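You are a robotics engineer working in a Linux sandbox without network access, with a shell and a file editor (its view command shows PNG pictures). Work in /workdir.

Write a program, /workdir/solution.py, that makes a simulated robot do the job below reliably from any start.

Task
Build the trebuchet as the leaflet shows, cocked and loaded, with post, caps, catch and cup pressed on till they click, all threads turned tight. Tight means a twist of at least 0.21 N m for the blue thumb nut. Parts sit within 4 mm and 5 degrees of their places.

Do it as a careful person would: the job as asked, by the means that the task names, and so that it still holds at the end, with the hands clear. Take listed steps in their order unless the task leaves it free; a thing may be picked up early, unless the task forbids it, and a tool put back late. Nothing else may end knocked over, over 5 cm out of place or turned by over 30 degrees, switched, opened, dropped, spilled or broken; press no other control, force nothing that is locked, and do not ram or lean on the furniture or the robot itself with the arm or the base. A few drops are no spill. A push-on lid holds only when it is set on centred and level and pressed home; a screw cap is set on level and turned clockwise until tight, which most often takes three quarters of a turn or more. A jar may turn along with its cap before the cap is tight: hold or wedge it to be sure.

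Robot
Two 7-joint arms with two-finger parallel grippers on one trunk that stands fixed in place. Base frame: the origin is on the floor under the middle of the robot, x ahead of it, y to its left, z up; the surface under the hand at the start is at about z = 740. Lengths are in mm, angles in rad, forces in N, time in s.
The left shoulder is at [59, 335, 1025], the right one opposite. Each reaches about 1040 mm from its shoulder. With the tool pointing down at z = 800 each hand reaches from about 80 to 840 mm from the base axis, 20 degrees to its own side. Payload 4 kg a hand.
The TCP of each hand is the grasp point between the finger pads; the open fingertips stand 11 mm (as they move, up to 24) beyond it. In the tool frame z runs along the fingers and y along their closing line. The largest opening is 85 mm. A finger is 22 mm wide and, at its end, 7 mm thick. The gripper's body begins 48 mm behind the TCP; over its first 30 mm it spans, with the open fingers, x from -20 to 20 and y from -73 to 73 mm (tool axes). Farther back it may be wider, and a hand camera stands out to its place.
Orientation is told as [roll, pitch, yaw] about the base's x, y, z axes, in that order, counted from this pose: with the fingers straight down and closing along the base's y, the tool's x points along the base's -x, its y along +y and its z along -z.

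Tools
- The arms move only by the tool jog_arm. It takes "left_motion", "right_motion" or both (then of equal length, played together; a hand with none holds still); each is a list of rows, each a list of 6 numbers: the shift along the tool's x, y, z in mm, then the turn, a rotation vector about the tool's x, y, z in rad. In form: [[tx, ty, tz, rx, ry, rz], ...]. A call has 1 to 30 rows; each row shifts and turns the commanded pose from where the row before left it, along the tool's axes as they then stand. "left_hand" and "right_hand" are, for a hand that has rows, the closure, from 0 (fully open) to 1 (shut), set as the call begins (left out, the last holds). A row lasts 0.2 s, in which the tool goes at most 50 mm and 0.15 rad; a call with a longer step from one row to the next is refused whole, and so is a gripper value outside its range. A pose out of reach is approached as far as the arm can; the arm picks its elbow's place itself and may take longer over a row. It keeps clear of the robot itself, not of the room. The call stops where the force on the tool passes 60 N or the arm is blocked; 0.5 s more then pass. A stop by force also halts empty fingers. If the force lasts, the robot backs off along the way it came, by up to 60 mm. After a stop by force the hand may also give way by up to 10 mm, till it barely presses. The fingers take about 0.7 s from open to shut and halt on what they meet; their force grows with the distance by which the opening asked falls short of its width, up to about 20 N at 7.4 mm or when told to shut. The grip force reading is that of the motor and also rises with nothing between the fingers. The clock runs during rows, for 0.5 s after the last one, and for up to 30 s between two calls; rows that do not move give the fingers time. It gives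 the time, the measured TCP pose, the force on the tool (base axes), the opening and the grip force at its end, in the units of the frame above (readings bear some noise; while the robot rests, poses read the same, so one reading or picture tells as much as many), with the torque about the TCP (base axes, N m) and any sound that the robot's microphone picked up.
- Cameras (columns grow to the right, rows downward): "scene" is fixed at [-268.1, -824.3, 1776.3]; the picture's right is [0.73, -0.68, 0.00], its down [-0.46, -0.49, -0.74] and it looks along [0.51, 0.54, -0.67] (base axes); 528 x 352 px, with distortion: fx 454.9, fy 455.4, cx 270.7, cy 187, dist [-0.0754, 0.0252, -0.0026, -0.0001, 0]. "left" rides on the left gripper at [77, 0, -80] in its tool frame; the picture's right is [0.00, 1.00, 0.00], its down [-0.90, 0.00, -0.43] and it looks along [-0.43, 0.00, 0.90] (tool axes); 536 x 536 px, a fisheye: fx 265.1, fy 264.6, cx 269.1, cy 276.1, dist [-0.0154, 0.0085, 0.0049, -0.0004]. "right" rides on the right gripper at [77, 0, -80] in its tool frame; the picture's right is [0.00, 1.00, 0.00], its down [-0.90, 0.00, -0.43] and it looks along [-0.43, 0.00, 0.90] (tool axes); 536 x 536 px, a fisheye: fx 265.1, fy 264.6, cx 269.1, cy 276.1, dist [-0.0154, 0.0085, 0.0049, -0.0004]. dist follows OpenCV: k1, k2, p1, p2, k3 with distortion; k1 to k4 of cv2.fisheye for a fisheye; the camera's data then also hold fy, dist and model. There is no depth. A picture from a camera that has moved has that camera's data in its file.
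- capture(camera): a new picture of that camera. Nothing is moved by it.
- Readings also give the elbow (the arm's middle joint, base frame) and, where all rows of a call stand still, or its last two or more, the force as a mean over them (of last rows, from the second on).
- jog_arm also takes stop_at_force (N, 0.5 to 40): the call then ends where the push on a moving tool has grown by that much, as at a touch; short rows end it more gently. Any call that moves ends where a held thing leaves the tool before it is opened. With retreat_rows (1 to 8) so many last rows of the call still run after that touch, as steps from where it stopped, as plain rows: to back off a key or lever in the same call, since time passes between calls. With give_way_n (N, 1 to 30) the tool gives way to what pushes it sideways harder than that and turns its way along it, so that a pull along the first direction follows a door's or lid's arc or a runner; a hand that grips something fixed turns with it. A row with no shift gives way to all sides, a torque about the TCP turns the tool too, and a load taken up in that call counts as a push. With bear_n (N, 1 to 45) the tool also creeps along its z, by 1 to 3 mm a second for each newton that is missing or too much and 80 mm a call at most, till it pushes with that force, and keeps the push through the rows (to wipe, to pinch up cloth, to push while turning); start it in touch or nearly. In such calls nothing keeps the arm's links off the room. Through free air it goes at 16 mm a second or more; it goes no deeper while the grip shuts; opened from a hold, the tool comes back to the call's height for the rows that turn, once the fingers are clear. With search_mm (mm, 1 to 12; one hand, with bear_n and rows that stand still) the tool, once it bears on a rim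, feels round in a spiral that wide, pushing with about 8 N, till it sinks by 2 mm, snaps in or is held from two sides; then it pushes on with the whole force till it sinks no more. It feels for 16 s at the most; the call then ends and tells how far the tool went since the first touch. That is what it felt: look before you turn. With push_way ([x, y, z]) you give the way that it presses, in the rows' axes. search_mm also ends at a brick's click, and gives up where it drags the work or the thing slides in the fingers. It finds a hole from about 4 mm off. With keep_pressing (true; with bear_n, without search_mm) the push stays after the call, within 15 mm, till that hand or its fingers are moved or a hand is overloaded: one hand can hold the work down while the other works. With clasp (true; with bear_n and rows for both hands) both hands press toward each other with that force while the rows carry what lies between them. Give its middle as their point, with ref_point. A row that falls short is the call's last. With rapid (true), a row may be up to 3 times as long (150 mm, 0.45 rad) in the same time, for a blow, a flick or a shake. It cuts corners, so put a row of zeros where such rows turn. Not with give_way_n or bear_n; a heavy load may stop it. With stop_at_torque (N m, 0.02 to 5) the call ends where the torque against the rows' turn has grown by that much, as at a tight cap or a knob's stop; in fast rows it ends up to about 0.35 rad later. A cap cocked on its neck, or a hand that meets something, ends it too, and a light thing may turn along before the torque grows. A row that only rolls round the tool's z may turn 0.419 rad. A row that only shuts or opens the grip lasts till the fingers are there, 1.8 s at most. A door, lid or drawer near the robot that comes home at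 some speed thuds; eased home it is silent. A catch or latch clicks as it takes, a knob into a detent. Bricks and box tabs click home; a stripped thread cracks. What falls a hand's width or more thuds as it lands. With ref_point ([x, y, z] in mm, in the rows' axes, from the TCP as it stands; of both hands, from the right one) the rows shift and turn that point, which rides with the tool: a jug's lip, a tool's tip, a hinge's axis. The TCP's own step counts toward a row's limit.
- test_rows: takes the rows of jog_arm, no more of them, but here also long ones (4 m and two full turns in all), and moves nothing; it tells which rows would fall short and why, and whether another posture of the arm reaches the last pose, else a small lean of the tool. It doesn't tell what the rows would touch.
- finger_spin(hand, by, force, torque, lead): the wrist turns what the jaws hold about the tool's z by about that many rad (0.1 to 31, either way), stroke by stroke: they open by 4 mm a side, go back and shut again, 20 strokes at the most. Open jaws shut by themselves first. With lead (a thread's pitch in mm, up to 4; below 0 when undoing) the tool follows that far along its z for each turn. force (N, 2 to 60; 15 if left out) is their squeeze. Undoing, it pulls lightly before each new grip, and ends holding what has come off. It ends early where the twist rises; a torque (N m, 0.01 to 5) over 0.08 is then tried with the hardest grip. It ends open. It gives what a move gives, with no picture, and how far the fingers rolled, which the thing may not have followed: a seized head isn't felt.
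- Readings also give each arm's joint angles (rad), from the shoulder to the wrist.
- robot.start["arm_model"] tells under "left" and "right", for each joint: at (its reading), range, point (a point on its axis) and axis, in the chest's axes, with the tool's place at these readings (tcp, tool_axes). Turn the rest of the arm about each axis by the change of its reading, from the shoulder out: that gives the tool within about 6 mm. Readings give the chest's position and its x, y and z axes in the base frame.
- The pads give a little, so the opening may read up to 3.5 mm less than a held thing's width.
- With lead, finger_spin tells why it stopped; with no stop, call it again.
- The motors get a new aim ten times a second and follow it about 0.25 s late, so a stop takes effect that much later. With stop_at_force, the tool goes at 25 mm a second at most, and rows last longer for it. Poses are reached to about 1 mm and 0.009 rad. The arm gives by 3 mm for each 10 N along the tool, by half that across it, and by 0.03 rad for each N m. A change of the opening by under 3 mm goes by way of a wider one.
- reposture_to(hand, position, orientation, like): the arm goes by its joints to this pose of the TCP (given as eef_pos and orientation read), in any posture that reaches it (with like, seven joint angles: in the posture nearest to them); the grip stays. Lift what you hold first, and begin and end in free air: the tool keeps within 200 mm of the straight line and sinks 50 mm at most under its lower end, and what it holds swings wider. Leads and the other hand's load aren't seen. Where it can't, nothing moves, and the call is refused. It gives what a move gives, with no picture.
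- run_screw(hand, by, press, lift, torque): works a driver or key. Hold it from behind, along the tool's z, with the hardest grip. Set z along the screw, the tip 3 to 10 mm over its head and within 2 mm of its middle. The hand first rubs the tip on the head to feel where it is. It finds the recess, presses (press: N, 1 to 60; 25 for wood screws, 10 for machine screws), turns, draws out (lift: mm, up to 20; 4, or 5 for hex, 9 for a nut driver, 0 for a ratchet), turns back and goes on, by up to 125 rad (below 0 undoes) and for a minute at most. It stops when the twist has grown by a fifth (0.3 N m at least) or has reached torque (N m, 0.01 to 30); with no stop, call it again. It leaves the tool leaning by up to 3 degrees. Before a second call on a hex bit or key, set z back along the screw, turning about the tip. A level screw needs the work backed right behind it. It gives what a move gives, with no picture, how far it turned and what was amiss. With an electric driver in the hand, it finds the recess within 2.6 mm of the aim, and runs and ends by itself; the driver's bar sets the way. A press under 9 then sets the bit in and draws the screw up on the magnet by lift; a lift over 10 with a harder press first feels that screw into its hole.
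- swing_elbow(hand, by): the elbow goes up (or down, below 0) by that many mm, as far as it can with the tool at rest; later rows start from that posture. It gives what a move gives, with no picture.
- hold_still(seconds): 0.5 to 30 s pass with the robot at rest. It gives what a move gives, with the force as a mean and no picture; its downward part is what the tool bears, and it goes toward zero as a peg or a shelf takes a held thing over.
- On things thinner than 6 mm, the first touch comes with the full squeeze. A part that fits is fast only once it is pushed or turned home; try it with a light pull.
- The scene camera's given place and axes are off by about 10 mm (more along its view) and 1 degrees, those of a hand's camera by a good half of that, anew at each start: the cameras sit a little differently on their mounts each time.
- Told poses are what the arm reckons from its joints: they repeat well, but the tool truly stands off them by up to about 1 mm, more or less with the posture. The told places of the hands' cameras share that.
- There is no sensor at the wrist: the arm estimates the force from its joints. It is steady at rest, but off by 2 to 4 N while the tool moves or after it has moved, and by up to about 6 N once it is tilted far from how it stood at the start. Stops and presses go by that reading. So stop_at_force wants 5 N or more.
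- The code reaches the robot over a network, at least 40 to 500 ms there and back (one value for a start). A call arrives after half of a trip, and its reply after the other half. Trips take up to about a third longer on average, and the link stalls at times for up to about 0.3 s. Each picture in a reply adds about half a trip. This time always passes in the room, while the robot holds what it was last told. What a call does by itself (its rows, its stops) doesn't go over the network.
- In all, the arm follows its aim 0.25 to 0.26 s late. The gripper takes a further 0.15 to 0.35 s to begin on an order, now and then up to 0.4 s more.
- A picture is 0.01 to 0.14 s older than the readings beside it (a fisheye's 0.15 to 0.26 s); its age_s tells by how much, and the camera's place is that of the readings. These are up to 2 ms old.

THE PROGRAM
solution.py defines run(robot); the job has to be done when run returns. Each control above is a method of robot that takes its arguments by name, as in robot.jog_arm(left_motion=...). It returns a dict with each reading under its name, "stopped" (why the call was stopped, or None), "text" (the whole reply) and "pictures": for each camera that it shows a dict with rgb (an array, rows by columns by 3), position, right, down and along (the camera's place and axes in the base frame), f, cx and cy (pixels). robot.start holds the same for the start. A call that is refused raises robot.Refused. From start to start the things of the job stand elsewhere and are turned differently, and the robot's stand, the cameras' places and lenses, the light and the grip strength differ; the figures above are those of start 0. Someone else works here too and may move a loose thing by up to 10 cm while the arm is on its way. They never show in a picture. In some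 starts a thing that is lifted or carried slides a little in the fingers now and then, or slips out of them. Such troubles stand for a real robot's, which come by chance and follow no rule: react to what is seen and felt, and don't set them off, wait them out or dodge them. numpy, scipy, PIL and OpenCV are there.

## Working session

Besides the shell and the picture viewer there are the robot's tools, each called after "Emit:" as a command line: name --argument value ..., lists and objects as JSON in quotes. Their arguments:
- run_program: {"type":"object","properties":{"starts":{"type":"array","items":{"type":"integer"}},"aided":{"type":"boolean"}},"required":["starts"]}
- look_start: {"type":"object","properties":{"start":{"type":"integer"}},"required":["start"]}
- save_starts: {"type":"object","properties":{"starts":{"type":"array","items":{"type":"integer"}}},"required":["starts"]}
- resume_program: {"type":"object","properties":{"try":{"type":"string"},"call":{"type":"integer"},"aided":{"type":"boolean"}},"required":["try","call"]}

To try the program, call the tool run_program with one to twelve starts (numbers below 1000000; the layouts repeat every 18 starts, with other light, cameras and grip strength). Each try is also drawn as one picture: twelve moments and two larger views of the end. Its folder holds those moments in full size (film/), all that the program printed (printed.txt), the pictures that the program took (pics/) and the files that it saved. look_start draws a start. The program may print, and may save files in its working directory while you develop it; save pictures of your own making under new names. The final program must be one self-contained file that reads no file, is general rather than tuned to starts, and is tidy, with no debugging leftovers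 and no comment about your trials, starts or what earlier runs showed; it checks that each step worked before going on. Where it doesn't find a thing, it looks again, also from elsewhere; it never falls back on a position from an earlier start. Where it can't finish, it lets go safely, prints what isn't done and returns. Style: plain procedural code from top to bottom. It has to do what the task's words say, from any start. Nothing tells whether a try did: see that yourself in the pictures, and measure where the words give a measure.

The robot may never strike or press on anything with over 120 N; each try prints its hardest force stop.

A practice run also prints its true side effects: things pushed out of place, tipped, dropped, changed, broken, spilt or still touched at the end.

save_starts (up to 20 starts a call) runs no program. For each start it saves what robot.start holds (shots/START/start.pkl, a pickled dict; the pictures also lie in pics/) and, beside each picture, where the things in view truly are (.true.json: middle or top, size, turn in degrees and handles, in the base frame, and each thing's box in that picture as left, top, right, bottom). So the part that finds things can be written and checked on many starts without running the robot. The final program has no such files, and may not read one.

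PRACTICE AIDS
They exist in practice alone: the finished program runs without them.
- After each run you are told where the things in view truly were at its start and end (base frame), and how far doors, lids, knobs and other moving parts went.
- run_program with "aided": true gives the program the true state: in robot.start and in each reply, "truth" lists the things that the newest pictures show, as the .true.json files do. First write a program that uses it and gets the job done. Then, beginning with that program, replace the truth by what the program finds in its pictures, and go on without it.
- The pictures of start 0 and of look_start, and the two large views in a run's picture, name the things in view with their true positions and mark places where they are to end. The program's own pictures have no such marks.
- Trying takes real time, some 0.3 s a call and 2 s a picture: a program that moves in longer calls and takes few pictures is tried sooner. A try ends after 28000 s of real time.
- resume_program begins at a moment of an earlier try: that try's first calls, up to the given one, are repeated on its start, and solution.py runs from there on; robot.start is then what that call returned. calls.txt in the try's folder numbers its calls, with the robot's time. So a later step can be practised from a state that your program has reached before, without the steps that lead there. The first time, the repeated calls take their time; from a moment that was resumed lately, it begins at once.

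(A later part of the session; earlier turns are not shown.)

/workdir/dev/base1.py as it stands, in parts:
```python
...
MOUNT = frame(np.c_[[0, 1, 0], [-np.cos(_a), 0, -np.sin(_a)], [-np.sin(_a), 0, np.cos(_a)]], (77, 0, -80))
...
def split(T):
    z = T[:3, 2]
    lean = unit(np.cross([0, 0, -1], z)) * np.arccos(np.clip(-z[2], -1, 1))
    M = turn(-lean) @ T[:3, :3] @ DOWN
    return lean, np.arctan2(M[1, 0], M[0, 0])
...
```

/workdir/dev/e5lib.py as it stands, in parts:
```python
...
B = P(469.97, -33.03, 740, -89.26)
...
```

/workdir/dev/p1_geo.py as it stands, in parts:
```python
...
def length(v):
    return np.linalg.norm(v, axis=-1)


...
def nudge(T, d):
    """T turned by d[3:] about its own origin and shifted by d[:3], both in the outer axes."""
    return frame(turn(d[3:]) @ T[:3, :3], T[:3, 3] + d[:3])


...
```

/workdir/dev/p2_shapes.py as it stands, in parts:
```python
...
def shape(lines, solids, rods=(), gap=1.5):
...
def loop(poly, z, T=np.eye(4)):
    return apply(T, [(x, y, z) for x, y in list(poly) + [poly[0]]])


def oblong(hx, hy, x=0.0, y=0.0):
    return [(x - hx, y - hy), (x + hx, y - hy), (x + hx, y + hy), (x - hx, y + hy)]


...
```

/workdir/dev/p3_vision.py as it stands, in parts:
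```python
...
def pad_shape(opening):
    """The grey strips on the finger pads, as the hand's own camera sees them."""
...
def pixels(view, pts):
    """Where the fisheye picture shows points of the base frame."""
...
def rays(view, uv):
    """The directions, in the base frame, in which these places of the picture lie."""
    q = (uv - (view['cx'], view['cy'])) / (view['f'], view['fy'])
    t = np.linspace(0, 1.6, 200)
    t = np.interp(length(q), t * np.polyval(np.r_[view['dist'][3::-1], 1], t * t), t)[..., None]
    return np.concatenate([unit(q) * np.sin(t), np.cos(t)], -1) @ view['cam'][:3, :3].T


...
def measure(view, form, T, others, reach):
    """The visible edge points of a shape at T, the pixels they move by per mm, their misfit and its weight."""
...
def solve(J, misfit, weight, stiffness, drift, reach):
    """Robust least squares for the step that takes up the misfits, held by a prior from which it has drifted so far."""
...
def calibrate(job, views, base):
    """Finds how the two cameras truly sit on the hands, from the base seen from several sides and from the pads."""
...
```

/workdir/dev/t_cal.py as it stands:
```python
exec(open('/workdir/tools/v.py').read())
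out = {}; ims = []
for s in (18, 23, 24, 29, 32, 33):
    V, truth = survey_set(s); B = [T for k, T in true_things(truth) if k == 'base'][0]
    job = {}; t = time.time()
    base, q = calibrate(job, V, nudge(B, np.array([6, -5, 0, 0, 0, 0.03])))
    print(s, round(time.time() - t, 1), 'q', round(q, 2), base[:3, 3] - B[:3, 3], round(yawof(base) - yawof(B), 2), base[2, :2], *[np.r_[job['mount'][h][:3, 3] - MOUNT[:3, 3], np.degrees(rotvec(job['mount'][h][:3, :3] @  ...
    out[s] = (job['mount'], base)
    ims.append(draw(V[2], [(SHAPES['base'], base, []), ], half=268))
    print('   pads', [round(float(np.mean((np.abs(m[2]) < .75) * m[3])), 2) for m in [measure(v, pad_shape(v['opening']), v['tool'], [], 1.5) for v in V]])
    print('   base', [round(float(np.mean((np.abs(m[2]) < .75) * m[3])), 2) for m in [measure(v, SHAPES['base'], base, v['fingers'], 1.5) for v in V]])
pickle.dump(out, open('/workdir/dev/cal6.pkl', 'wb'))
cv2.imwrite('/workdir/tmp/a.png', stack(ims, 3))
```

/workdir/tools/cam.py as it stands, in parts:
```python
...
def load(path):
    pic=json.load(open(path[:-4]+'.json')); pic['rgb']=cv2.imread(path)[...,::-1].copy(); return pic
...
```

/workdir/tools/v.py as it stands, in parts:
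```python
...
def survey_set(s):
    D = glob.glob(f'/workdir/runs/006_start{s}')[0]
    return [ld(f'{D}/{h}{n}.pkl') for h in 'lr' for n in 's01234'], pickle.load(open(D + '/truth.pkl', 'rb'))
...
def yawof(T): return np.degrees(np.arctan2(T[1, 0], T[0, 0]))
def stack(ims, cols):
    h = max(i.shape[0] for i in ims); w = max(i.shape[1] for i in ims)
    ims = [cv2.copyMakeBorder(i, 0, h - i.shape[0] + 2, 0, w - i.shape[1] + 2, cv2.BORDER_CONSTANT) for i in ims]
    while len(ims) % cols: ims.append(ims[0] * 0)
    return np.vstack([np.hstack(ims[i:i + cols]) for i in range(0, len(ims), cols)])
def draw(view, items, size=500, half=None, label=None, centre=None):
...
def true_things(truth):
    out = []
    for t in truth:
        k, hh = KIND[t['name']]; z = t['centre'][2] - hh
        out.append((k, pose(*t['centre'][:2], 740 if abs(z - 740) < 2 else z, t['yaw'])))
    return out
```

```bash
cd /workdir; python3 dev/t_cal.py; cat dev/base1.py dev/e5lib.py
```

```text
18 1.2 q 0.73 [-0.41  0.63 -5.84] -0.23 [-0.  0.] [-2.51 -3.2  -2.97  0.12  0.21 -0.34] [ 2.01 -1.04  0.33  0.48  0.22  0.56]
   pads [0.94, 0.97, 0.94, 0.96, 0.88, 0.94, 0.89, 0.94, 0.95, 0.92, 0.94, 0.93]
   base [0.82, 0.6, 0.71, 0.53, 0.72, 0.8, 0.78, 0.71, 0.75, 0.66, 0.76, 0.53]
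23 1.2 q 0.73 [ 0.51 -0.66 -4.37] 0.51 [-0.    0.01] [-4.38  4.14 -4.04  0.02  0.1   0.14] [ 8.41  1.76  6.8   0.33 -0.43  0.15]
   pads [0.98, 0.93, 0.97, 0.88, 0.9, 0.96, 0.9, 0.93, 0.89, 0.87, 0.88, 0.95]
   base [0.82, 0.82, 0.71, 0.7, 0.74, 0.82, 0.65, 0.61, 0.64, 0.61, 0.49, 0.61]
24 1.2 q 0.54 [-0.62  0.8  10.37] 0.26 [-0.    0.01] [ -0.76   6.43 -12.88   0.82  -0.48   0.18] [ -0.57   2.   -13.5   -0.34  -0.49   0.03]
   pads [0.35, 0.44, 0.33, 0.34, 0.3, 0.42, 0.32, 0.3, 0.34, 0.37, 0.35, 0.28]
   base [0.73, 0.27, 0.65, 0.46, 0.55, 0.28, 0.78, 0.67, 0.53, 0.67, 0.74, 0.7]
29 1.2 q 0.69 [-0.09  0.87  0.72] -0.07 [-0.  0.] [ 4.02 10.42 -6.51  0.05  0.4  -0.53] [-5.99 -7.66 10.36  0.04 -0.21 -0.82]
   pads [0.81, 0.84, 0.84, 0.79, 0.83, 0.78, 0.64, 0.67, 0.6, 0.6, 0.66, 0.64]
   base [0.68, 0.64, 0.72, 0.66, 0.59, 0.45, 0.78, 0.77, 0.77, 0.78, 0.73, 0.7]
32 0.9 q 0.72 [-0.37  0.9   0.19] -0.41 [0. 0.] [-10.05  -1.59   5.79   0.16  -0.04   0.04] [-2.78  6.79 -2.66 -0.53 -0.54  0.24]
   pads [0.82, 0.82, 0.83, 0.79, 0.82, 0.82, 0.85, 0.86, 0.75, 0.8, 0.76, 0.85]
   base [0.71, 0.76, 0.8, 0.61, 0.73, 0.8, 0.61, 0.48, 0.83, 0.61, 0.75, 0.8]
33 1.2 q 0.69 [ 0.19 -0.26  1.27] -0.38 [0.   0.01] [-0.92 -1.95 -5.81  0.21 -0.18  0.28] [-1.49 -4.93 -1.03 -0.24  0.   -0.76]
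   pads [0.7, 0.71, 0.75, 0.78, 0.76, 0.68, 0.77, 0.71, 0.75, 0.72, 0.75, 0.76]
   base [0.65, 0.73, 0.75, 0.54, 0.66, 0.79, 0.73, 0.72, 0.71, 0.64, 0.59, 0.64]

DOWN = np.diag([-1.0, 1.0, -1.0])
_a = np.radians(25.5)
MOUNT = frame(np.c_[[0, 1, 0], [-np.cos(_a), 0, -np.sin(_a)], [-np.sin(_a), 0, np.cos(_a)]], (77, 0, -80))
SIDE = {'left': 1, 'right': -1}
S = {}
def call(name, **kw):
    S['r'] = r = getattr(S['robot'], name)(**kw)
    if r['stopped']: print('  stopped:', r['stopped'])
    if r.get('heard'): print('  HEARD', r['heard'], r['clock'])
    return r
def tool(h):
    r = S['r']
    return frame(Rot.from_euler('xyz', r[h + '_orientation']).as_matrix() @ DOWN, r[h + '_eef_pos'])
def wrap(a): return (a + np.pi) % (2 * np.pi) - np.pi
def split(T):
    z = T[:3, 2]
    lean = unit(np.cross([0, 0, -1], z)) * np.arccos(np.clip(-z[2], -1, 1))
    M = turn(-lean) @ T[:3, :3] @ DOWN
    return lean, np.arctan2(M[1, 0], M[0, 0])
def bearing(h, T):
    w = apply(T, (0, 0, -309.5))
    return np.arctan2(w[1] - 335 * SIDE[h], w[0] - 59)
def upright(p, yaw, lean=(0, 0, 0)): return frame(turn(lean) @ rz(yaw) @ DOWN, p)
def rows_to(h, T0, T1, step=45.0, spin=0.13):
    (l0, y0), (l1, y1), s = split(T0), split(T1), SIDE[h]
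    now = np.pi - S['r'][h + '_joint angles'][6]
    b0, b1 = bearing(h, T0), bearing(h, T1)
    y0 = b0 + s * (now + wrap(s * (y0 - b0) - now))
    y1 = b1 + s * ((s * (y1 - b1) + 0.5) % (2 * np.pi) - 0.5)
    if abs(wrap(y1 - y0)) < 0.2: y1 = y0 + wrap(y1 - y0)
    n = int(max(1, np.ceil(np.linalg.norm(T1[:3, 3] - T0[:3, 3]) / step), np.ceil((abs(y1 - y0) + np.linalg.norm(l1 - l0)) / spin)))
    P = [upright(T0[:3, 3] + (T1[:3, 3] - T0[:3, 3]) * t, y0 + (y1 - y0) * t, l0 + (l1 - l0) * t) for t in np.linspace(0, 1, n + 1)]
    D = [inv(a) @ b for a, b in zip(P[:-1], P[1:])]
    return [[float(v) for v in np.r_[d[:3, 3], Rot.from_matrix(d[:3, :3]).as_rotvec()]] for d in D]
def go(h, T, grip=None, step=45.0, **kw):
    rows = rows_to(h, tool(h), T, step)
    while rows:
        a = {h + '_motion': rows[:30]}
        if grip is not None: a[h + '_hand'] = grip
        r = call('jog_arm', **a, **kw)
        rows = rows[30:]
        if r['stopped']: break
    return r
def grip(h, c, n=1): return call('jog_arm', **{h + '_motion': [[0.0] * 6] * n, h + '_hand': c})
def up(h, dz): return go(h, shift(z=dz) @ tool(h))
def rise(h, z=1020): return up(h, z - tool(h)[2, 3])
def snap(cam, name):
    r = S['robot'].capture(camera=cam)
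    pickle.dump(dict(pic=r['pictures'][cam], hand=cam, r={k: v for k, v in S['r'].items() if k != 'pictures'}), open(name + '.pkl', 'wb'))
def cam_pose(eye, target, right):
    eye = np.array(eye, float); d = unit(np.array(target, float) - eye)
    right = unit(np.array(right, float) - d * (np.array(right, float) @ d))
    return frame(np.c_[right, np.cross(d, right), d], eye) @ inv(MOUNT)
def view(h, name, target, dist, elev, yaw):
    e, y = np.radians(elev), np.radians(yaw)
    eye = np.array(target, float) + dist * (rz(y) @ np.array([-np.cos(e), 0, np.sin(e)]))
    T = cam_pose(eye, target, rz(y) @ [0, 1, 0])
    go(h, T); call('hold_still', seconds=0.5); snap(h, name)
    if np.linalg.norm(tool(h)[:3, 3] - T[:3, 3]) > 6: print(name, 'short', tool(h)[:3, 3] - T[:3, 3], S['r'][h + '_joint angles'])
def show(h, tag=''):
    r = S['r']; print(tag, r[h + '_eef_pos'], r[h + '_orientation'], 'F', r[h + '_force'], 'w', r[h + '_opening'], r[h + '_grasp_force'], 't', r['clock'])
def extra():
    print('   >', [l for l in S['r']['text'].split('\n') if not l.startswith(('left_', 'right_', 'chest', 'clock', 'left joints', 'right joints'))])

D = np.radians
def P(x, y, z, deg=0): return frame(rz(D(deg)), (x, y, z))
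def tip(w): return -33 + np.sqrt(57.5**2 - (w / 2 - 5.7)**2)
B = P(469.97, -33.03, 740, -89.26)
def hold(t=0.5): return call('hold_still', seconds=t)
def rep(h, tag):
    r = S['r']; T = tool(h)
    print(f"{tag}: inB {np.round(apply(inv(B), T[:3,3]),1)} F {r.get(h+'_mean force', r[h+'_force'])} M {r[h+'_torque']} w {r[h+'_opening']} g {r[h+'_grasp_force']} t {r['clock']}")
    x = [l for l in r['text'].split('\n') if l and not l.startswith(('left_', 'right_', 'chest', 'clock', 'left joints', 'right joints'))]
    if x: print('    >', x)
def level(h, z):
    T = tool(h); l, y = split(T); return go(h, upright([T[0, 3], T[1, 3], z], y))
def over(h, T, z, g=None):
    U = T.copy(); U[2, 3] = z; return go(h, U, grip=g)
def pick(h, T, G, w, z=1010, m=14):
    W = T @ G
    over(h, W, z, max(0, 1 - (w + m) / 85.2)); go(h, shift(z=30) @ W); go(h, W, step=10); grip(h, 1.0); hold(); rep(h, 'gripped')
    Gm = inv(T) @ tool(h)
    go(h, shift(z=30) @ W, step=10); over(h, W, z); rep(h, 'lifted')
    return Gm
def put(h, T, G, name, above, z=1010, force=6):
    W = T @ G
    over(h, W, z); go(h, shift(z=above) @ W); hold(); rep(h, name + ' above, goal ' + str(np.round(apply(inv(B), W[:3, 3]), 1))); snap(h, name + '_a')
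    go(h, shift(z=-4) @ W, step=5, stop_at_force=force); rep(h, 'touch')
def press(h, n, rows=8, **kw):
    call('jog_arm', **{h + '_motion': [[0.0] * 6] * rows}, bear_n=n, **kw); rep(h, f'press {n} {kw}')
def leave(h, w, name, z=1010, m=10):
    grip(h, max(0, 1 - (w + m) / 85.2)); rep(h, 'opened'); up(h, 45); snap(h, name + '_z'); rise(h, z)
def park(h): go(h, upright([330, 450 * SIDE[h], 1060], D(40 * SIDE[h])))
def G(x, y, ztip, w, yaw): return upright((x, y, ztip + tip(w)), D(yaw))
HH = {'ballast block': 15, 'tower frame': 80, 'cross tie': 4.6, 'throwing arm': 26.8, 'counterweight disc': 4.5, 'contest ball': 26, 'bearing cap': 7.4, 'catch post': 77.3, 'arm catch': 14.3, 'blue thumb nut': 7, 'throwing cup': 14}
def tr(name, near, cam='scene', say=True):
    t = [t for t in S['robot'].capture(camera=cam)['truth'] if t['name'] == name]
    if not t: print('   not seen', name); return None
    t = min(t, key=lambda t: np.linalg.norm(np.array(t['centre']) - near))
    if say: print('   truth', name, t['centre'], 'inB', np.round(apply(inv(B), t['centre']), 1), t['size'], 'yaw', t['yaw'], 'tilt', t['tilt'], t['foot_top_z'])
    return t
def slid(h, name, g):
    T = tool(h) @ inv(g); c = apply(T, (0, 0, HH[name])); t = tr(name, c, h)
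    if t is None: return g
    d = np.array(t['centre']) - c; print('   slid', d.round(1))
    return g if np.linalg.norm(d) < 2.5 else inv(shift(*d) @ T) @ tool(h)
def fresh(name, T, cam):
    c = apply(T, (0, 0, HH[name])); t = tr(name, c, cam, False)
    if t is None or np.linalg.norm(np.array(t['centre']) - c) < 2.5: return T
    print('   moved', name, t); return P(*t['centre'][:2], T[2, 3], t['yaw'])
def pick2(h, name, T, G, w, z=1010, m=14):
    for k in range(3):
        over(h, T @ G, z, max(0, 1 - (w + m) / 85.2)); go(h, shift(z=40) @ T @ G); T = fresh(name, T, h); W = T @ G
        go(h, shift(z=40) @ W); go(h, W, step=10); grip(h, 1.0); hold(); rep(h, 'gripped ' + name)
        g = inv(T) @ tool(h)
        go(h, shift(z=20) @ W, step=2.5); rep(h, 'lifted'); over(h, W, z); rep(h, 'up')
        if S['r'][h + '_opening'] > 2: return slid(h, name, g)
def put2(h, name, T, g, tag, above, z=1010, force=6):
    over(h, T @ g, z); g = slid(h, name, g); put(h, T, g, tag, above, z, force); slid(h, name, g); return g
def allt(tag=''):
    seen = {}
    for cam in ('scene', 'right', 'left'):
        for t in S['robot'].capture(camera=cam)['truth']:
            c = apply(inv(B), t['centre'])
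            if abs(c[0]) < 175 and abs(c[1]) < 66 and c[2] > 60: seen[t['name'].split()[-1], round(c[1] / 35), round(c[2] / 4)] = f"{t['name'].split()[-1]} {np.round(c).astype(int)} {[int(v - 740) for v in t['foot_top_z']]} t{t['tilt']}"
    print('   ', tag, '; '.join(seen[k] for k in sorted(seen)))
def heard():
    for l in S['r']['text'].split('\n'):
        if 'heard' in l: print('   ', l)
def dz(h, d, n=1, **kw):
    r = call('jog_arm', **{h + '_motion': [[0, 0, -d / n, 0, 0, 0]] * n}, **kw)
    print(f"  dz {d}: z {r[h + '_eef_pos'][2] - 740:.1f} F {r[h + '_force']}"); return r
```

View /workdir/tmp/a.png

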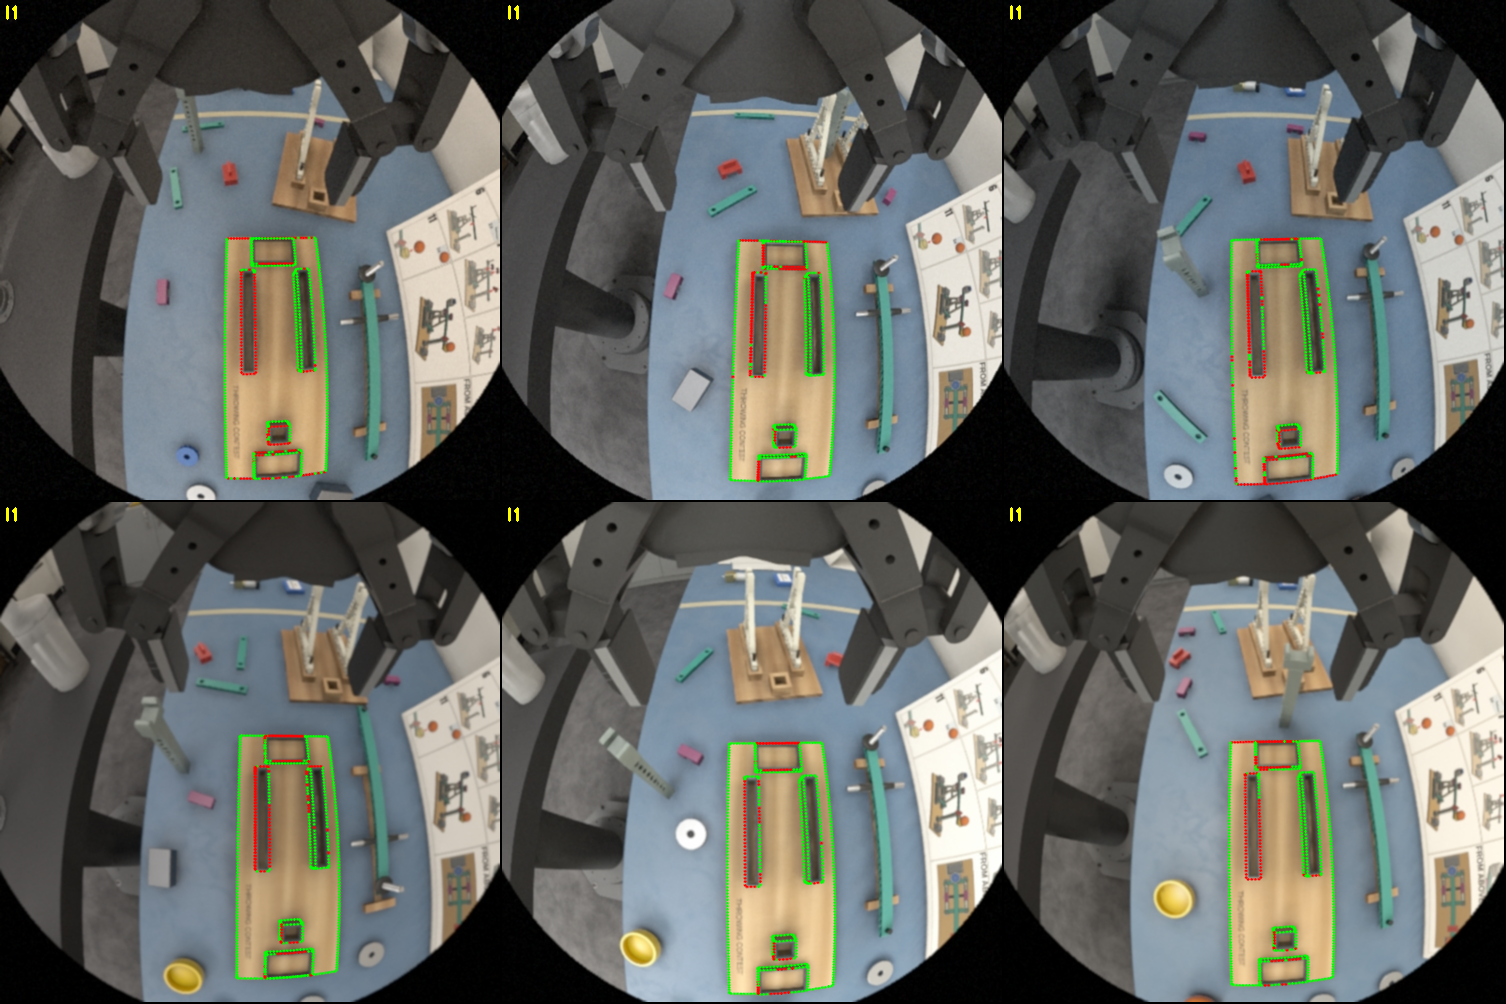

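```bash
cd /workdir; cat > tmp/t.py <<'E'
exec(open('/workdir/tools/v.py').read())
import json
for s in (18, 23, 24, 29, 32, 33):
    V, truth = survey_set(s)
    print(s, [(t['name'][:9], t['size'], t['foot_top_z']) for t in truth if t['name'] in ('trebuchet base','catch post','throwing arm')], [(v['f'], v['fy'], v['cx'], v['cy'], v['dist']) for v in (V[0], V[6])])
for s in range(18):
    T = []
    for f in glob.glob(f'shots/{s}/pics/*.true.json'):
        d = json.load(open(f)); d = d if isinstance(d, list) else d.get('things', d)
        T += d
    seen = {}
    for t in T: seen.setdefault(t['name'], t['size'])
    print(s, {k.split()[-1]: v for k, v in sorted(seen.items())})
E
python3 tmp/t.py
```

```text
18 [('trebuchet', [340.0, 130.0, 39.0], [740.0, 779.0]), ('throwing ', [288.0, 94.0, 56.0], [751.0, 808.0]), ('catch pos', [16.0, 31.0, 155.0], [740.0, 895.0])] [(265.1, 264.6, 269.1, 276.1, array([-0.02,  0.01,  0.  , -0.  ])), (265.1, 264.6, 269.1, 276.1, array([-0.02,  0.01,  0.  , -0.  ]))]
23 [('trebuchet', [340.0, 130.0, 39.0], [740.0, 779.0]), ('throwing ', [288.0, 94.0, 56.0], [751.0, 808.0]), ('catch pos', [16.0, 31.0, 155.0], [750.0, 905.0])] [(265.1, 264.6, 269.1, 276.1, array([-0.02,  0.01,  0.  , -0.  ])), (265.1, 264.6, 269.1, 276.1, array([-0.02,  0.01,  0.  , -0.  ]))]
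24 [('trebuchet', [340.0, 130.0, 39.0], [740.0, 779.0]), ('throwing ', [288.0, 94.0, 56.0], [751.0, 808.0]), ('catch pos', [16.0, 31.0, 155.0], [740.0, 895.0])] [(265.1, 264.6, 269.1, 276.1, array([-0.02,  0.01,  0.  , -0.  ])), (265.1, 264.6, 269.1, 276.1, array([-0.02,  0.01,  0.  , -0.  ]))]
29 [('trebuchet', [340.0, 130.0, 39.0], [740.0, 779.0]), ('throwing ', [288.0, 94.0, 56.0], [743.0, 813.0]), ('catch pos', [16.0, 31.0, 155.0], [740.0, 895.0])] [(265.1, 264.6, 269.1, 276.1, array([-0.02,  0.01,  0.  , -0.  ])), (265.1, 264.6, 269.1, 276.1, array([-0.02,  0.01,  0.  , -0.  ]))]
32 [('trebuchet', [340.0, 130.0, 39.0], [740.0, 779.0]), ('throwing ', [288.0, 94.0, 56.0], [751.0, 808.0]), ('catch pos', [16.0, 31.0, 155.0], [740.0, 895.0])] [(265.1, 264.6, 269.1, 276.1, array([-0.02,  0.01,  0.  , -0.  ])), (265.1, 264.6, 269.1, 276.1, array([-0.02,  0.01,  0.  , -0.  ]))]
33 [('trebuchet', [340.0, 130.0, 39.0], [740.0, 779.0]), ('throwing ', [288.0, 94.0, 56.0], [751.0, 808.0]), ('catch pos', [16.0, 31.0, 155.0], [740.0, 895.0])] [(265.1, 264.6, 269.1, 276.1, array([-0.02,  0.01,  0.  , -0.  ])), (265.1, 264.6, 269.1, 276.1, array([-0.02,  0.01,  0.  , -0.  ]))]
0 {'catch': [23.0, 38.0, 29.0], 'block': [30.0, 50.0, 30.0], 'cap': [35.0, 15.0, 15.0], 'post': [16.0, 31.0, 155.0], 'ball': [52.0, 52.0, 52.0], 'disc': [40.0, 40.0, 9.0], 'tie': [88.0, 14.0, 9.0], 'arm': [288.0, 94.0, 56.0], 'frame': [120.0, 8.0, 160.0], 'base': [340.0, 130.0, 39.0]}
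1 {'catch': [23.0, 38.0, 29.0], 'block': [30.0, 50.0, 30.0], 'cap': [35.0, 15.0, 15.0], 'post': [16.0, 31.0, 155.0], 'ball': [52.0, 52.0, 52.0], 'disc': [40.0, 40.0, 9.0], 'tie': [88.0, 14.0, 9.0], 'arm': [288.0, 94.0, 56.0], 'frame': [120.0, 8.0, 160.0], 'base': [340.0, 130.0, 39.0]}
2 {'catch': [23.0, 38.0, 29.0], 'block': [30.0, 50.0, 30.0], 'cap': [35.0, 15.0, 15.0], 'post': [16.0, 31.0, 155.0], 'ball': [52.0, 52.0, 52.0], 'disc': [40.0, 40.0, 9.0], 'tie': [88.0, 14.0, 9.0], 'arm': [288.0, 94.0, 56.0], 'frame': [120.0, 8.0, 160.0], 'base': [340.0, 130.0, 39.0]}
3 {'catch': [23.0, 38.0, 29.0], 'block': [30.0, 50.0, 30.0], 'cap': [35.0, 15.0, 15.0], 'post': [16.0, 31.0, 155.0], 'ball': [52.0, 52.0, 52.0], 'disc': [40.0, 40.0, 9.0], 'tie': [88.0, 14.0, 9.0], 'arm': [288.0, 94.0, 56.0], 'frame': [120.0, 8.0, 160.0], 'base': [340.0, 130.0, 39.0]}
4 {'catch': [23.0, 38.0, 29.0], 'block': [30.0, 50.0, 30.0], 'cap': [35.0, 15.0, 15.0], 'post': [16.0, 31.0, 155.0], 'ball': [52.0, 52.0, 52.0], 'disc': [40.0, 40.0, 9.0], 'tie': [88.0, 14.0, 9.0], 'arm': [288.0, 94.0, 56.0], 'frame': [120.0, 8.0, 160.0], 'base': [340.0, 130.0, 39.0]}
5 {'catch': [23.0, 38.0, 29.0], 'block': [30.0, 50.0, 30.0], 'cap': [35.0, 15.0, 15.0], 'post': [16.0, 31.0, 155.0], 'ball': [52.0, 52.0, 52.0], 'disc': [40.0, 40.0, 9.0], 'tie': [88.0, 14.0, 9.0], 'arm': [288.0, 94.0, 56.0], 'frame': [120.0, 8.0, 160.0], 'base': [340.0, 130.0, 39.0]}
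6 {'catch': [23.0, 38.0, 29.0], 'block': [30.0, 50.0, 30.0], 'cap': [35.0, 15.0, 15.0], 'post': [16.0, 31.0, 155.0], 'ball': [52.0, 52.0, 52.0], 'disc': [40.0, 40.0, 9.0], 'tie': [88.0, 14.0, 9.0], 'arm': [288.0, 94.0, 56.0], 'frame': [120.0, 8.0, 160.0], 'base': [340.0, 130.0, 39.0]}
7 {'catch': [23.0, 38.0, 29.0], 'block': [30.0, 50.0, 30.0], 'cap': [35.0, 15.0, 15.0], 'post': [16.0, 31.0, 155.0], 'ball': [52.0, 52.0, 52.0], 'disc': [40.0, 40.0, 9.0], 'tie': [88.0, 14.0, 9.0], 'arm': [288.0, 94.0, 56.0], 'frame': [120.0, 8.0, 160.0], 'base': [340.0, 130.0, 39.0]}
8 {'catch': [23.0, 38.0, 29.0], 'block': [30.0, 50.0, 30.0], 'cap': [35.0, 15.0, 15.0], 'post': [16.0, 31.0, 155.0], 'ball': [52.0, 52.0, 52.0], 'disc': [40.0, 40.0, 9.0], 'tie': [88.0, 14.0, 9.0], 'arm': [288.0, 94.0, 56.0], 'frame': [120.0, 8.0, 160.0], 'base': [340.0, 130.0, 39.0]}
9 {'catch': [23.0, 38.0, 29.0], 'block': [30.0, 50.0, 30.0], 'cap': [35.0, 15.0, 15.0], 'post': [16.0, 31.0, 155.0], 'ball': [52.0, 52.0, 52.0], 'disc': [40.0, 40.0, 9.0], 'tie': [88.0, 14.0, 9.0], 'arm': [288.0, 94.0, 56.0], 'frame': [120.0, 8.0, 160.0], 'base': [340.0, 130.0, 39.0]}
10 {'catch': [23.0, 38.0, 29.0], 'block': [30.0, 50.0, 30.0], 'cap': [35.0, 15.0, 15.0], 'post': [16.0, 31.0, 155.0], 'ball': [52.0, 52.0, 52.0], 'disc': [40.0, 40.0, 9.0], 'tie': [88.0, 14.0, 9.0], 'arm': [288.0, 94.0, 56.0], 'frame': [120.0, 8.0, 160.0], 'base': [340.0, 130.0, 39.0]}
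11 {'catch': [23.0, 38.0, 29.0], 'block': [30.0, 50.0, 30.0], 'cap': [35.0, 15.0, 15.0], 'post': [16.0, 31.0, 155.0], 'ball': [52.0, 52.0, 52.0], 'disc': [40.0, 40.0, 9.0], 'tie': [88.0, 14.0, 9.0], 'arm': [288.0, 94.0, 56.0], 'frame': [120.0, 8.0, 160.0], 'base': [340.0, 130.0, 39.0]}
12 {'catch': [23.0, 38.0, 29.0], 'block': [30.0, 50.0, 30.0], 'cap': [35.0, 15.0, 15.0], 'post': [16.0, 31.0, 155.0], 'ball': [52.0, 52.0, 52.0], 'disc': [40.0, 40.0, 9.0], 'tie': [88.0, 14.0, 9.0], 'arm': [288.0, 94.0, 56.0], 'frame': [120.0, 8.0, 160.0], 'base': [340.0, 130.0, 39.0]}
13 {'catch': [23.0, 38.0, 29.0], 'block': [30.0, 50.0, 30.0], 'cap': [35.0, 15.0, 15.0], 'post': [16.0, 31.0, 155.0], 'ball': [52.0, 52.0, 52.0], 'disc': [40.0, 40.0, 9.0], 'tie': [88.0, 14.0, 9.0], 'arm': [288.0, 94.0, 56.0], 'frame': [120.0, 8.0, 160.0], 'base': [340.0, 130.0, 39.0]}
14 {'catch': [23.0, 38.0, 29.0], 'block': [30.0, 50.0, 30.0], 'cap': [35.0, 15.0, 15.0], 'post': [16.0, 31.0, 155.0], 'ball': [52.0, 52.0, 52.0], 'disc': [40.0, 40.0, 9.0], 'tie': [88.0, 14.0, 9.0], 'arm': [288.0, 94.0, 56.0], 'frame': [120.0, 8.0, 160.0], 'base': [340.0, 130.0, 39.0]}
15 {'catch': [23.0, 38.0, 29.0], 'block': [30.0, 50.0, 30.0], 'cap': [35.0, 15.0, 15.0], 'post': [16.0, 31.0, 155.0], 'ball': [52.0, 52.0, 52.0], 'disc': [40.0, 40.0, 9.0], 'tie': [88.0, 14.0, 9.0], 'arm': [288.0, 94.0, 56.0], 'frame': [120.0, 8.0, 160.0], 'base': [340.0, 130.0, 39.0]}
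16 {'catch': [23.0, 38.0, 29.0], 'block': [30.0, 50.0, 30.0], 'cap': [35.0, 15.0, 15.0], 'post': [16.0, 31.0, 155.0], 'ball': [52.0, 52.0, 52.0], 'disc': [40.0, 40.0, 9.0], 'tie': [88.0, 14.0, 9.0], 'arm': [288.0, 94.0, 56.0], 'frame': [120.0, 8.0, 160.0], 'base': [340.0, 130.0, 39.0]}
17 {'catch': [23.0, 38.0, 29.0], 'block': [30.0, 50.0, 30.0], 'cap': [35.0, 15.0, 15.0], 'post': [16.0, 31.0, 155.0], 'ball': [52.0, 52.0, 52.0], 'disc': [40.0, 40.0, 9.0], 'tie': [88.0, 14.0, 9.0], 'arm': [288.0, 94.0, 56.0], 'frame': [120.0, 8.0, 160.0], 'base': [340.0, 130.0, 39.0]}
```

```bash
cd /workdir; cat > tmp/t.py <<'E'
exec(open('/workdir/tools/v.py').read())
def with_lens(view, l):
    v = dict(view); t = view['told']
    v.update(f=t[0] * (1 + l[0]), fy=t[1] * (1 + l[0] + l[1]), cx=t[2] + l[2], cy=t[3] + l[3], dist=t[4] + np.array([l[4], 0, 0, 0]))
    return v
def calib(job, views, base, lsig):
    for v in views: v['told'] = (v['f'], v['fy'], v['cx'], v['cy'], np.array(v['dist']))
    plate = shape([loop(oblong(169.7, 64.7), 15.3)], SHAPES['base']['solids'][:1], gap=4.0)
    sigma = np.r_[20, 20, 0.7, 0.002, 0.002, 0.1, ([8] * 3 + [0.012] * 3 + lsig) * 2]
    drift, start = np.zeros(28), base
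    for reach in (20, 16, 12, 8, 5, 4, 3, 4, 3, 2, 1.5, 1.5, 1.5):
        rows = []
        for view in views:
            k, R, eye = 6 if view['hand'] == 'left' else 17, view['tool'][:3, :3], view['cam'][:3, 3]
            jobs = [(plate if reach > 4 else SHAPES['base'], base, view['fingers'], True)]
            if reach <= 4:
                jobs.append((pad_shape(view['opening']), view['tool'], [], False))
            for form, T, others, is_base in jobs:
                pts, slope, misfit, weight = measure(view, form, T, others, reach)
                J = np.zeros((len(pts), 28))
                J[:, :6] = np.c_[slope, np.cross(pts - T[:3, 3], slope)] * is_base
                J[:, k:k + 6] = -np.c_[slope @ R, np.cross(pts - eye, slope) @ R]
                r0 = rays(view, pixels(view, pts))
                for j, e in enumerate([0.002, 0.002, 0.3, 0.3, 0.002]):
                    l = drift[k + 6:k + 11].copy(); l[j] += e
                    dP = (rays(view, pixels(with_lens(view, l), pts)) - r0) * length(pts - eye)[:, None]
                    J[:, k + 6 + j] = (slope * dP).sum(1) / e
                rows.append((J, misfit, weight))
        J, misfit, weight = (np.concatenate(column) for column in zip(*rows))
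        step = solve(J, misfit, weight, np.diag(1 / sigma ** 2), drift, reach)
        drift = drift + step
        base = nudge(start, drift[:6])
        job['mount'] = dict(left=nudge(MOUNT, drift[6:12]), right=nudge(MOUNT, drift[17:23]))
        for view in views:
            k = 6 if view['hand'] == 'left' else 17
            view.update(with_lens(view, drift[k + 6:k + 11]))
            view['cam'] = view['tool'] @ job['mount'][view['hand']]
    r = misfit - J @ step; ok = (np.abs(r) < 0.75) & (weight > .5)
    return base, float(np.mean(weight * (np.abs(r) < 0.75))), drift, r[ok].std()
for lsig in ([0.02, 1e-6, 1e-6, 1e-6, 1e-6], [0.02, 0.003, 3, 3, 0.01]):
  for s in (18, 23, 24, 29, 32, 33):
    V, truth = survey_set(s); B = [T for k, T in true_things(truth) if k == 'base'][0]
    job = {}; t = time.time()
    base, q, d, sd = calib(job, V, nudge(B, np.array([6, -5, 0, 0, 0, 0.03])), lsig)
    sc = np.array([1, 1, 1, 57.3, 57.3, 57.3, 100, 100, 1, 1, 100])
    print(s, 'q', round(q, 2), round(sd, 3), base[:3, 3] - B[:3, 3], round(yawof(base) - yawof(B), 2), base[2, :2] * 57.3, '\n    L', d[6:17] * sc, '\n    R', d[17:] * sc)
    print('    pads', [round(float(np.mean((np.abs(m[2]) < .75) * m[3])), 2) for m in [measure(v, pad_shape(v['opening']), v['tool'], [], 1.5) for v in V[::6]]], 'base', [round(float(np.mean((np.abs(m[2]) < .75) * m[3])), 2) for m in [measure(v, SHAPES['base'], base, v['fingers'], 1.5) for v in V]])
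E
python3 tmp/t.py
```

```text
18 q 0.69 0.384 [-0.5   0.35 -2.67] -0.29 [0.06 0.2 ] 
    L [-2.69 -3.2  -5.59  0.13  0.2  -0.35 -0.29  0.    0.   -0.   -0.  ] 
    R [-0.55 -2.9  -1.77  0.21  0.59  0.59 -0.21 -0.   -0.    0.   -0.  ]
    pads [0.87, 0.35] base [0.83, 0.56, 0.71, 0.41, 0.78, 0.81, 0.79, 0.69, 0.75, 0.74, 0.75, 0.6]
23 q 0.73 0.388 [ 0.47 -0.65 -2.69] 0.46 [0.01 0.42] 
    L [-4.39  4.07 -3.58  0.02 -0.03  0.12 -0.5  -0.    0.    0.   -0.  ] 
    R [ 8.67  1.73  0.52  0.31 -0.16  0.16  1.05  0.    0.   -0.   -0.  ]
    pads [0.97, 0.8] base [0.82, 0.85, 0.7, 0.69, 0.76, 0.82, 0.66, 0.6, 0.72, 0.61, 0.56, 0.63]
24 q 0.57 0.383 [-0.45  1.48  4.32] 0.31 [0.2  0.32] 
    L [ -0.5    6.19 -13.9    0.76  -0.21   0.06   1.29   0.     0.    -0.    -0.  ] 
    R [ -0.15   1.76 -16.28  -0.36   0.01  -0.01   1.88   0.     0.     0.     0.  ]
    pads [0.4, 0.43] base [0.74, 0.25, 0.67, 0.53, 0.65, 0.49, 0.62, 0.67, 0.51, 0.63, 0.78, 0.76]
29 q 0.68 0.374 [-0.16  0.82 -0.59] -0.07 [0.03 0.11] 
    L [ 1.46 11.59 -3.13  0.2   0.64 -0.52 -0.57  0.   -0.   -0.    0.  ] 
    R [-5.87 -7.72  8.61  0.03 -0.01 -0.86  0.76 -0.    0.    0.   -0.  ]
    pads [0.53, 0.63] base [0.66, 0.63, 0.7, 0.69, 0.61, 0.56, 0.81, 0.78, 0.77, 0.75, 0.76, 0.7]
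32 q 0.72 0.379 [-0.37  0.93  0.1 ] -0.41 [0.03 0.08] 
    L [-10.03  -1.59   5.69   0.16  -0.03   0.04   0.05  -0.    -0.     0.    -0.  ] 
    R [-2.83  6.75 -1.53 -0.54 -0.61  0.22 -0.27  0.   -0.   -0.   -0.  ]
    pads [0.83, 0.86] base [0.71, 0.77, 0.8, 0.62, 0.73, 0.79, 0.64, 0.49, 0.83, 0.6, 0.75, 0.75]
33 q 0.71 0.378 [ 0.21 -0.32 -0.3 ] -0.38 [0.13 0.54] 
    L [-0.82 -1.94 -5.32  0.2  -0.13  0.28  0.26  0.   -0.   -0.    0.  ] 
    R [-1.36 -4.93 -1.79 -0.22  0.13 -0.76  0.57 -0.    0.    0.   -0.  ]
    pads [0.73, 0.77] base [0.64, 0.73, 0.75, 0.54, 0.69, 0.79, 0.77, 0.72, 0.74, 0.66, 0.61, 0.68]
18 q 0.71 0.372 [-0.73  0.64 -5.08] -0.23 [0.13 0.24] 
    L [-2.38 -2.97 -2.27 -0.36  0.78 -0.42 -0.02 -0.08  2.22 -2.86 -0.42] 
    R [-0.89 -2.97  3.6   0.46  0.7   0.53 -0.84 -0.18 -1.12 -1.24 -0.03]
    pads [0.93, 0.44] base [0.8, 0.67, 0.75, 0.54, 0.71, 0.81, 0.78, 0.69, 0.72, 0.74, 0.71, 0.57]
23 q 0.73 0.386 [ 0.47 -0.68 -2.95] 0.46 [-0.06  0.34] 
    L [-4.24  4.26 -3.62 -0.35  0.02  0.02 -0.35 -0.2   1.91 -0.38 -0.  ] 
    R [ 8.74  1.98  0.37 -0.18 -0.05  0.03  1.43  0.03  2.45 -0.28 -0.46]
    pads [0.95, 0.82] base [0.81, 0.85, 0.71, 0.68, 0.73, 0.81, 0.66, 0.6, 0.7, 0.67, 0.61, 0.68]
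24 q 0.64 0.363 [-0.65  0.99 -0.3 ] 0.19 [0.23 0.58] 
    L [ 12.22   9.1  -16.47   0.51  -0.58   0.23   5.08   1.1    3.07  -3.08  -2.67] 
    R [ 4.26  5.9  -1.69 -1.13 -0.6  -0.39  0.14  0.32  6.69 -2.86 -0.39]
    pads [0.62, 0.76] base [0.7, 0.58, 0.7, 0.47, 0.53, 0.6, 0.77, 0.67, 0.61, 0.61, 0.58, 0.77]
29 q 0.71 0.344 [ 0.04  0.73 -2.96] -0.11 [0.29 0.08] 
    L [ 3.8  10.23 -0.62  0.32  0.74 -0.48 -0.45  0.32 -1.4  -1.73 -0.4 ] 
    R [-8.77 -5.28 13.08 -0.37 -0.09 -0.97 -0.32  0.07  3.62  1.52  0.53]
    pads [0.95, 0.36] base [0.64, 0.7, 0.73, 0.63, 0.65, 0.66, 0.83, 0.78, 0.78, 0.7, 0.76, 0.76]
32 q 0.72 0.354 [-0.78  1.19 -0.35] -0.43 [-0.09  0.15] 
    L [-10.04  -1.52   5.59   0.31  -0.11   0.15   0.34   0.05  -0.8    0.56  -0.13] 
    R [ 2.01  3.13 -3.4  -0.35 -0.83  0.22  1.54  0.57 -3.27 -0.83 -2.04]
    pads [0.86, 0.76] base [0.74, 0.78, 0.76, 0.65, 0.71, 0.8, 0.58, 0.69, 0.7, 0.61, 0.8, 0.67]
33 q 0.72 0.382 [ 0.04 -0.18 -3.39] -0.35 [0.03 0.52] 
    L [-0.83 -2.1  -2.32  0.57  0.09  0.42  0.38  0.07 -2.02 -0.77 -0.05] 
    R [-1.32 -4.87  4.86 -0.63  0.28 -0.94  0.1  -0.06  2.04 -1.63 -0.47]
    pads [0.86, 0.86] base [0.67, 0.73, 0.74, 0.56, 0.67, 0.76, 0.75, 0.74, 0.67, 0.65, 0.64, 0.66]
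```

```bash
cd /workdir; cat > tmp/t.py <<'E'
exec(open('/workdir/tools/v.py').read())
s = 18
V, truth = survey_set(s); B = [T for k, T in true_things(truth) if k == 'base'][0]
job = {}
base, q = calibrate(job, V, nudge(B, np.array([6, -5, 0, 0, 0, 0.03])))
ims = [draw(V[i], [(SHAPES['base'], base, [])], size=740) for i in (1, 3, 7, 9)]
cv2.imwrite('tmp/a.png', stack(ims, 2))
E
python3 tmp/t.py
```

```text
(no output)
```

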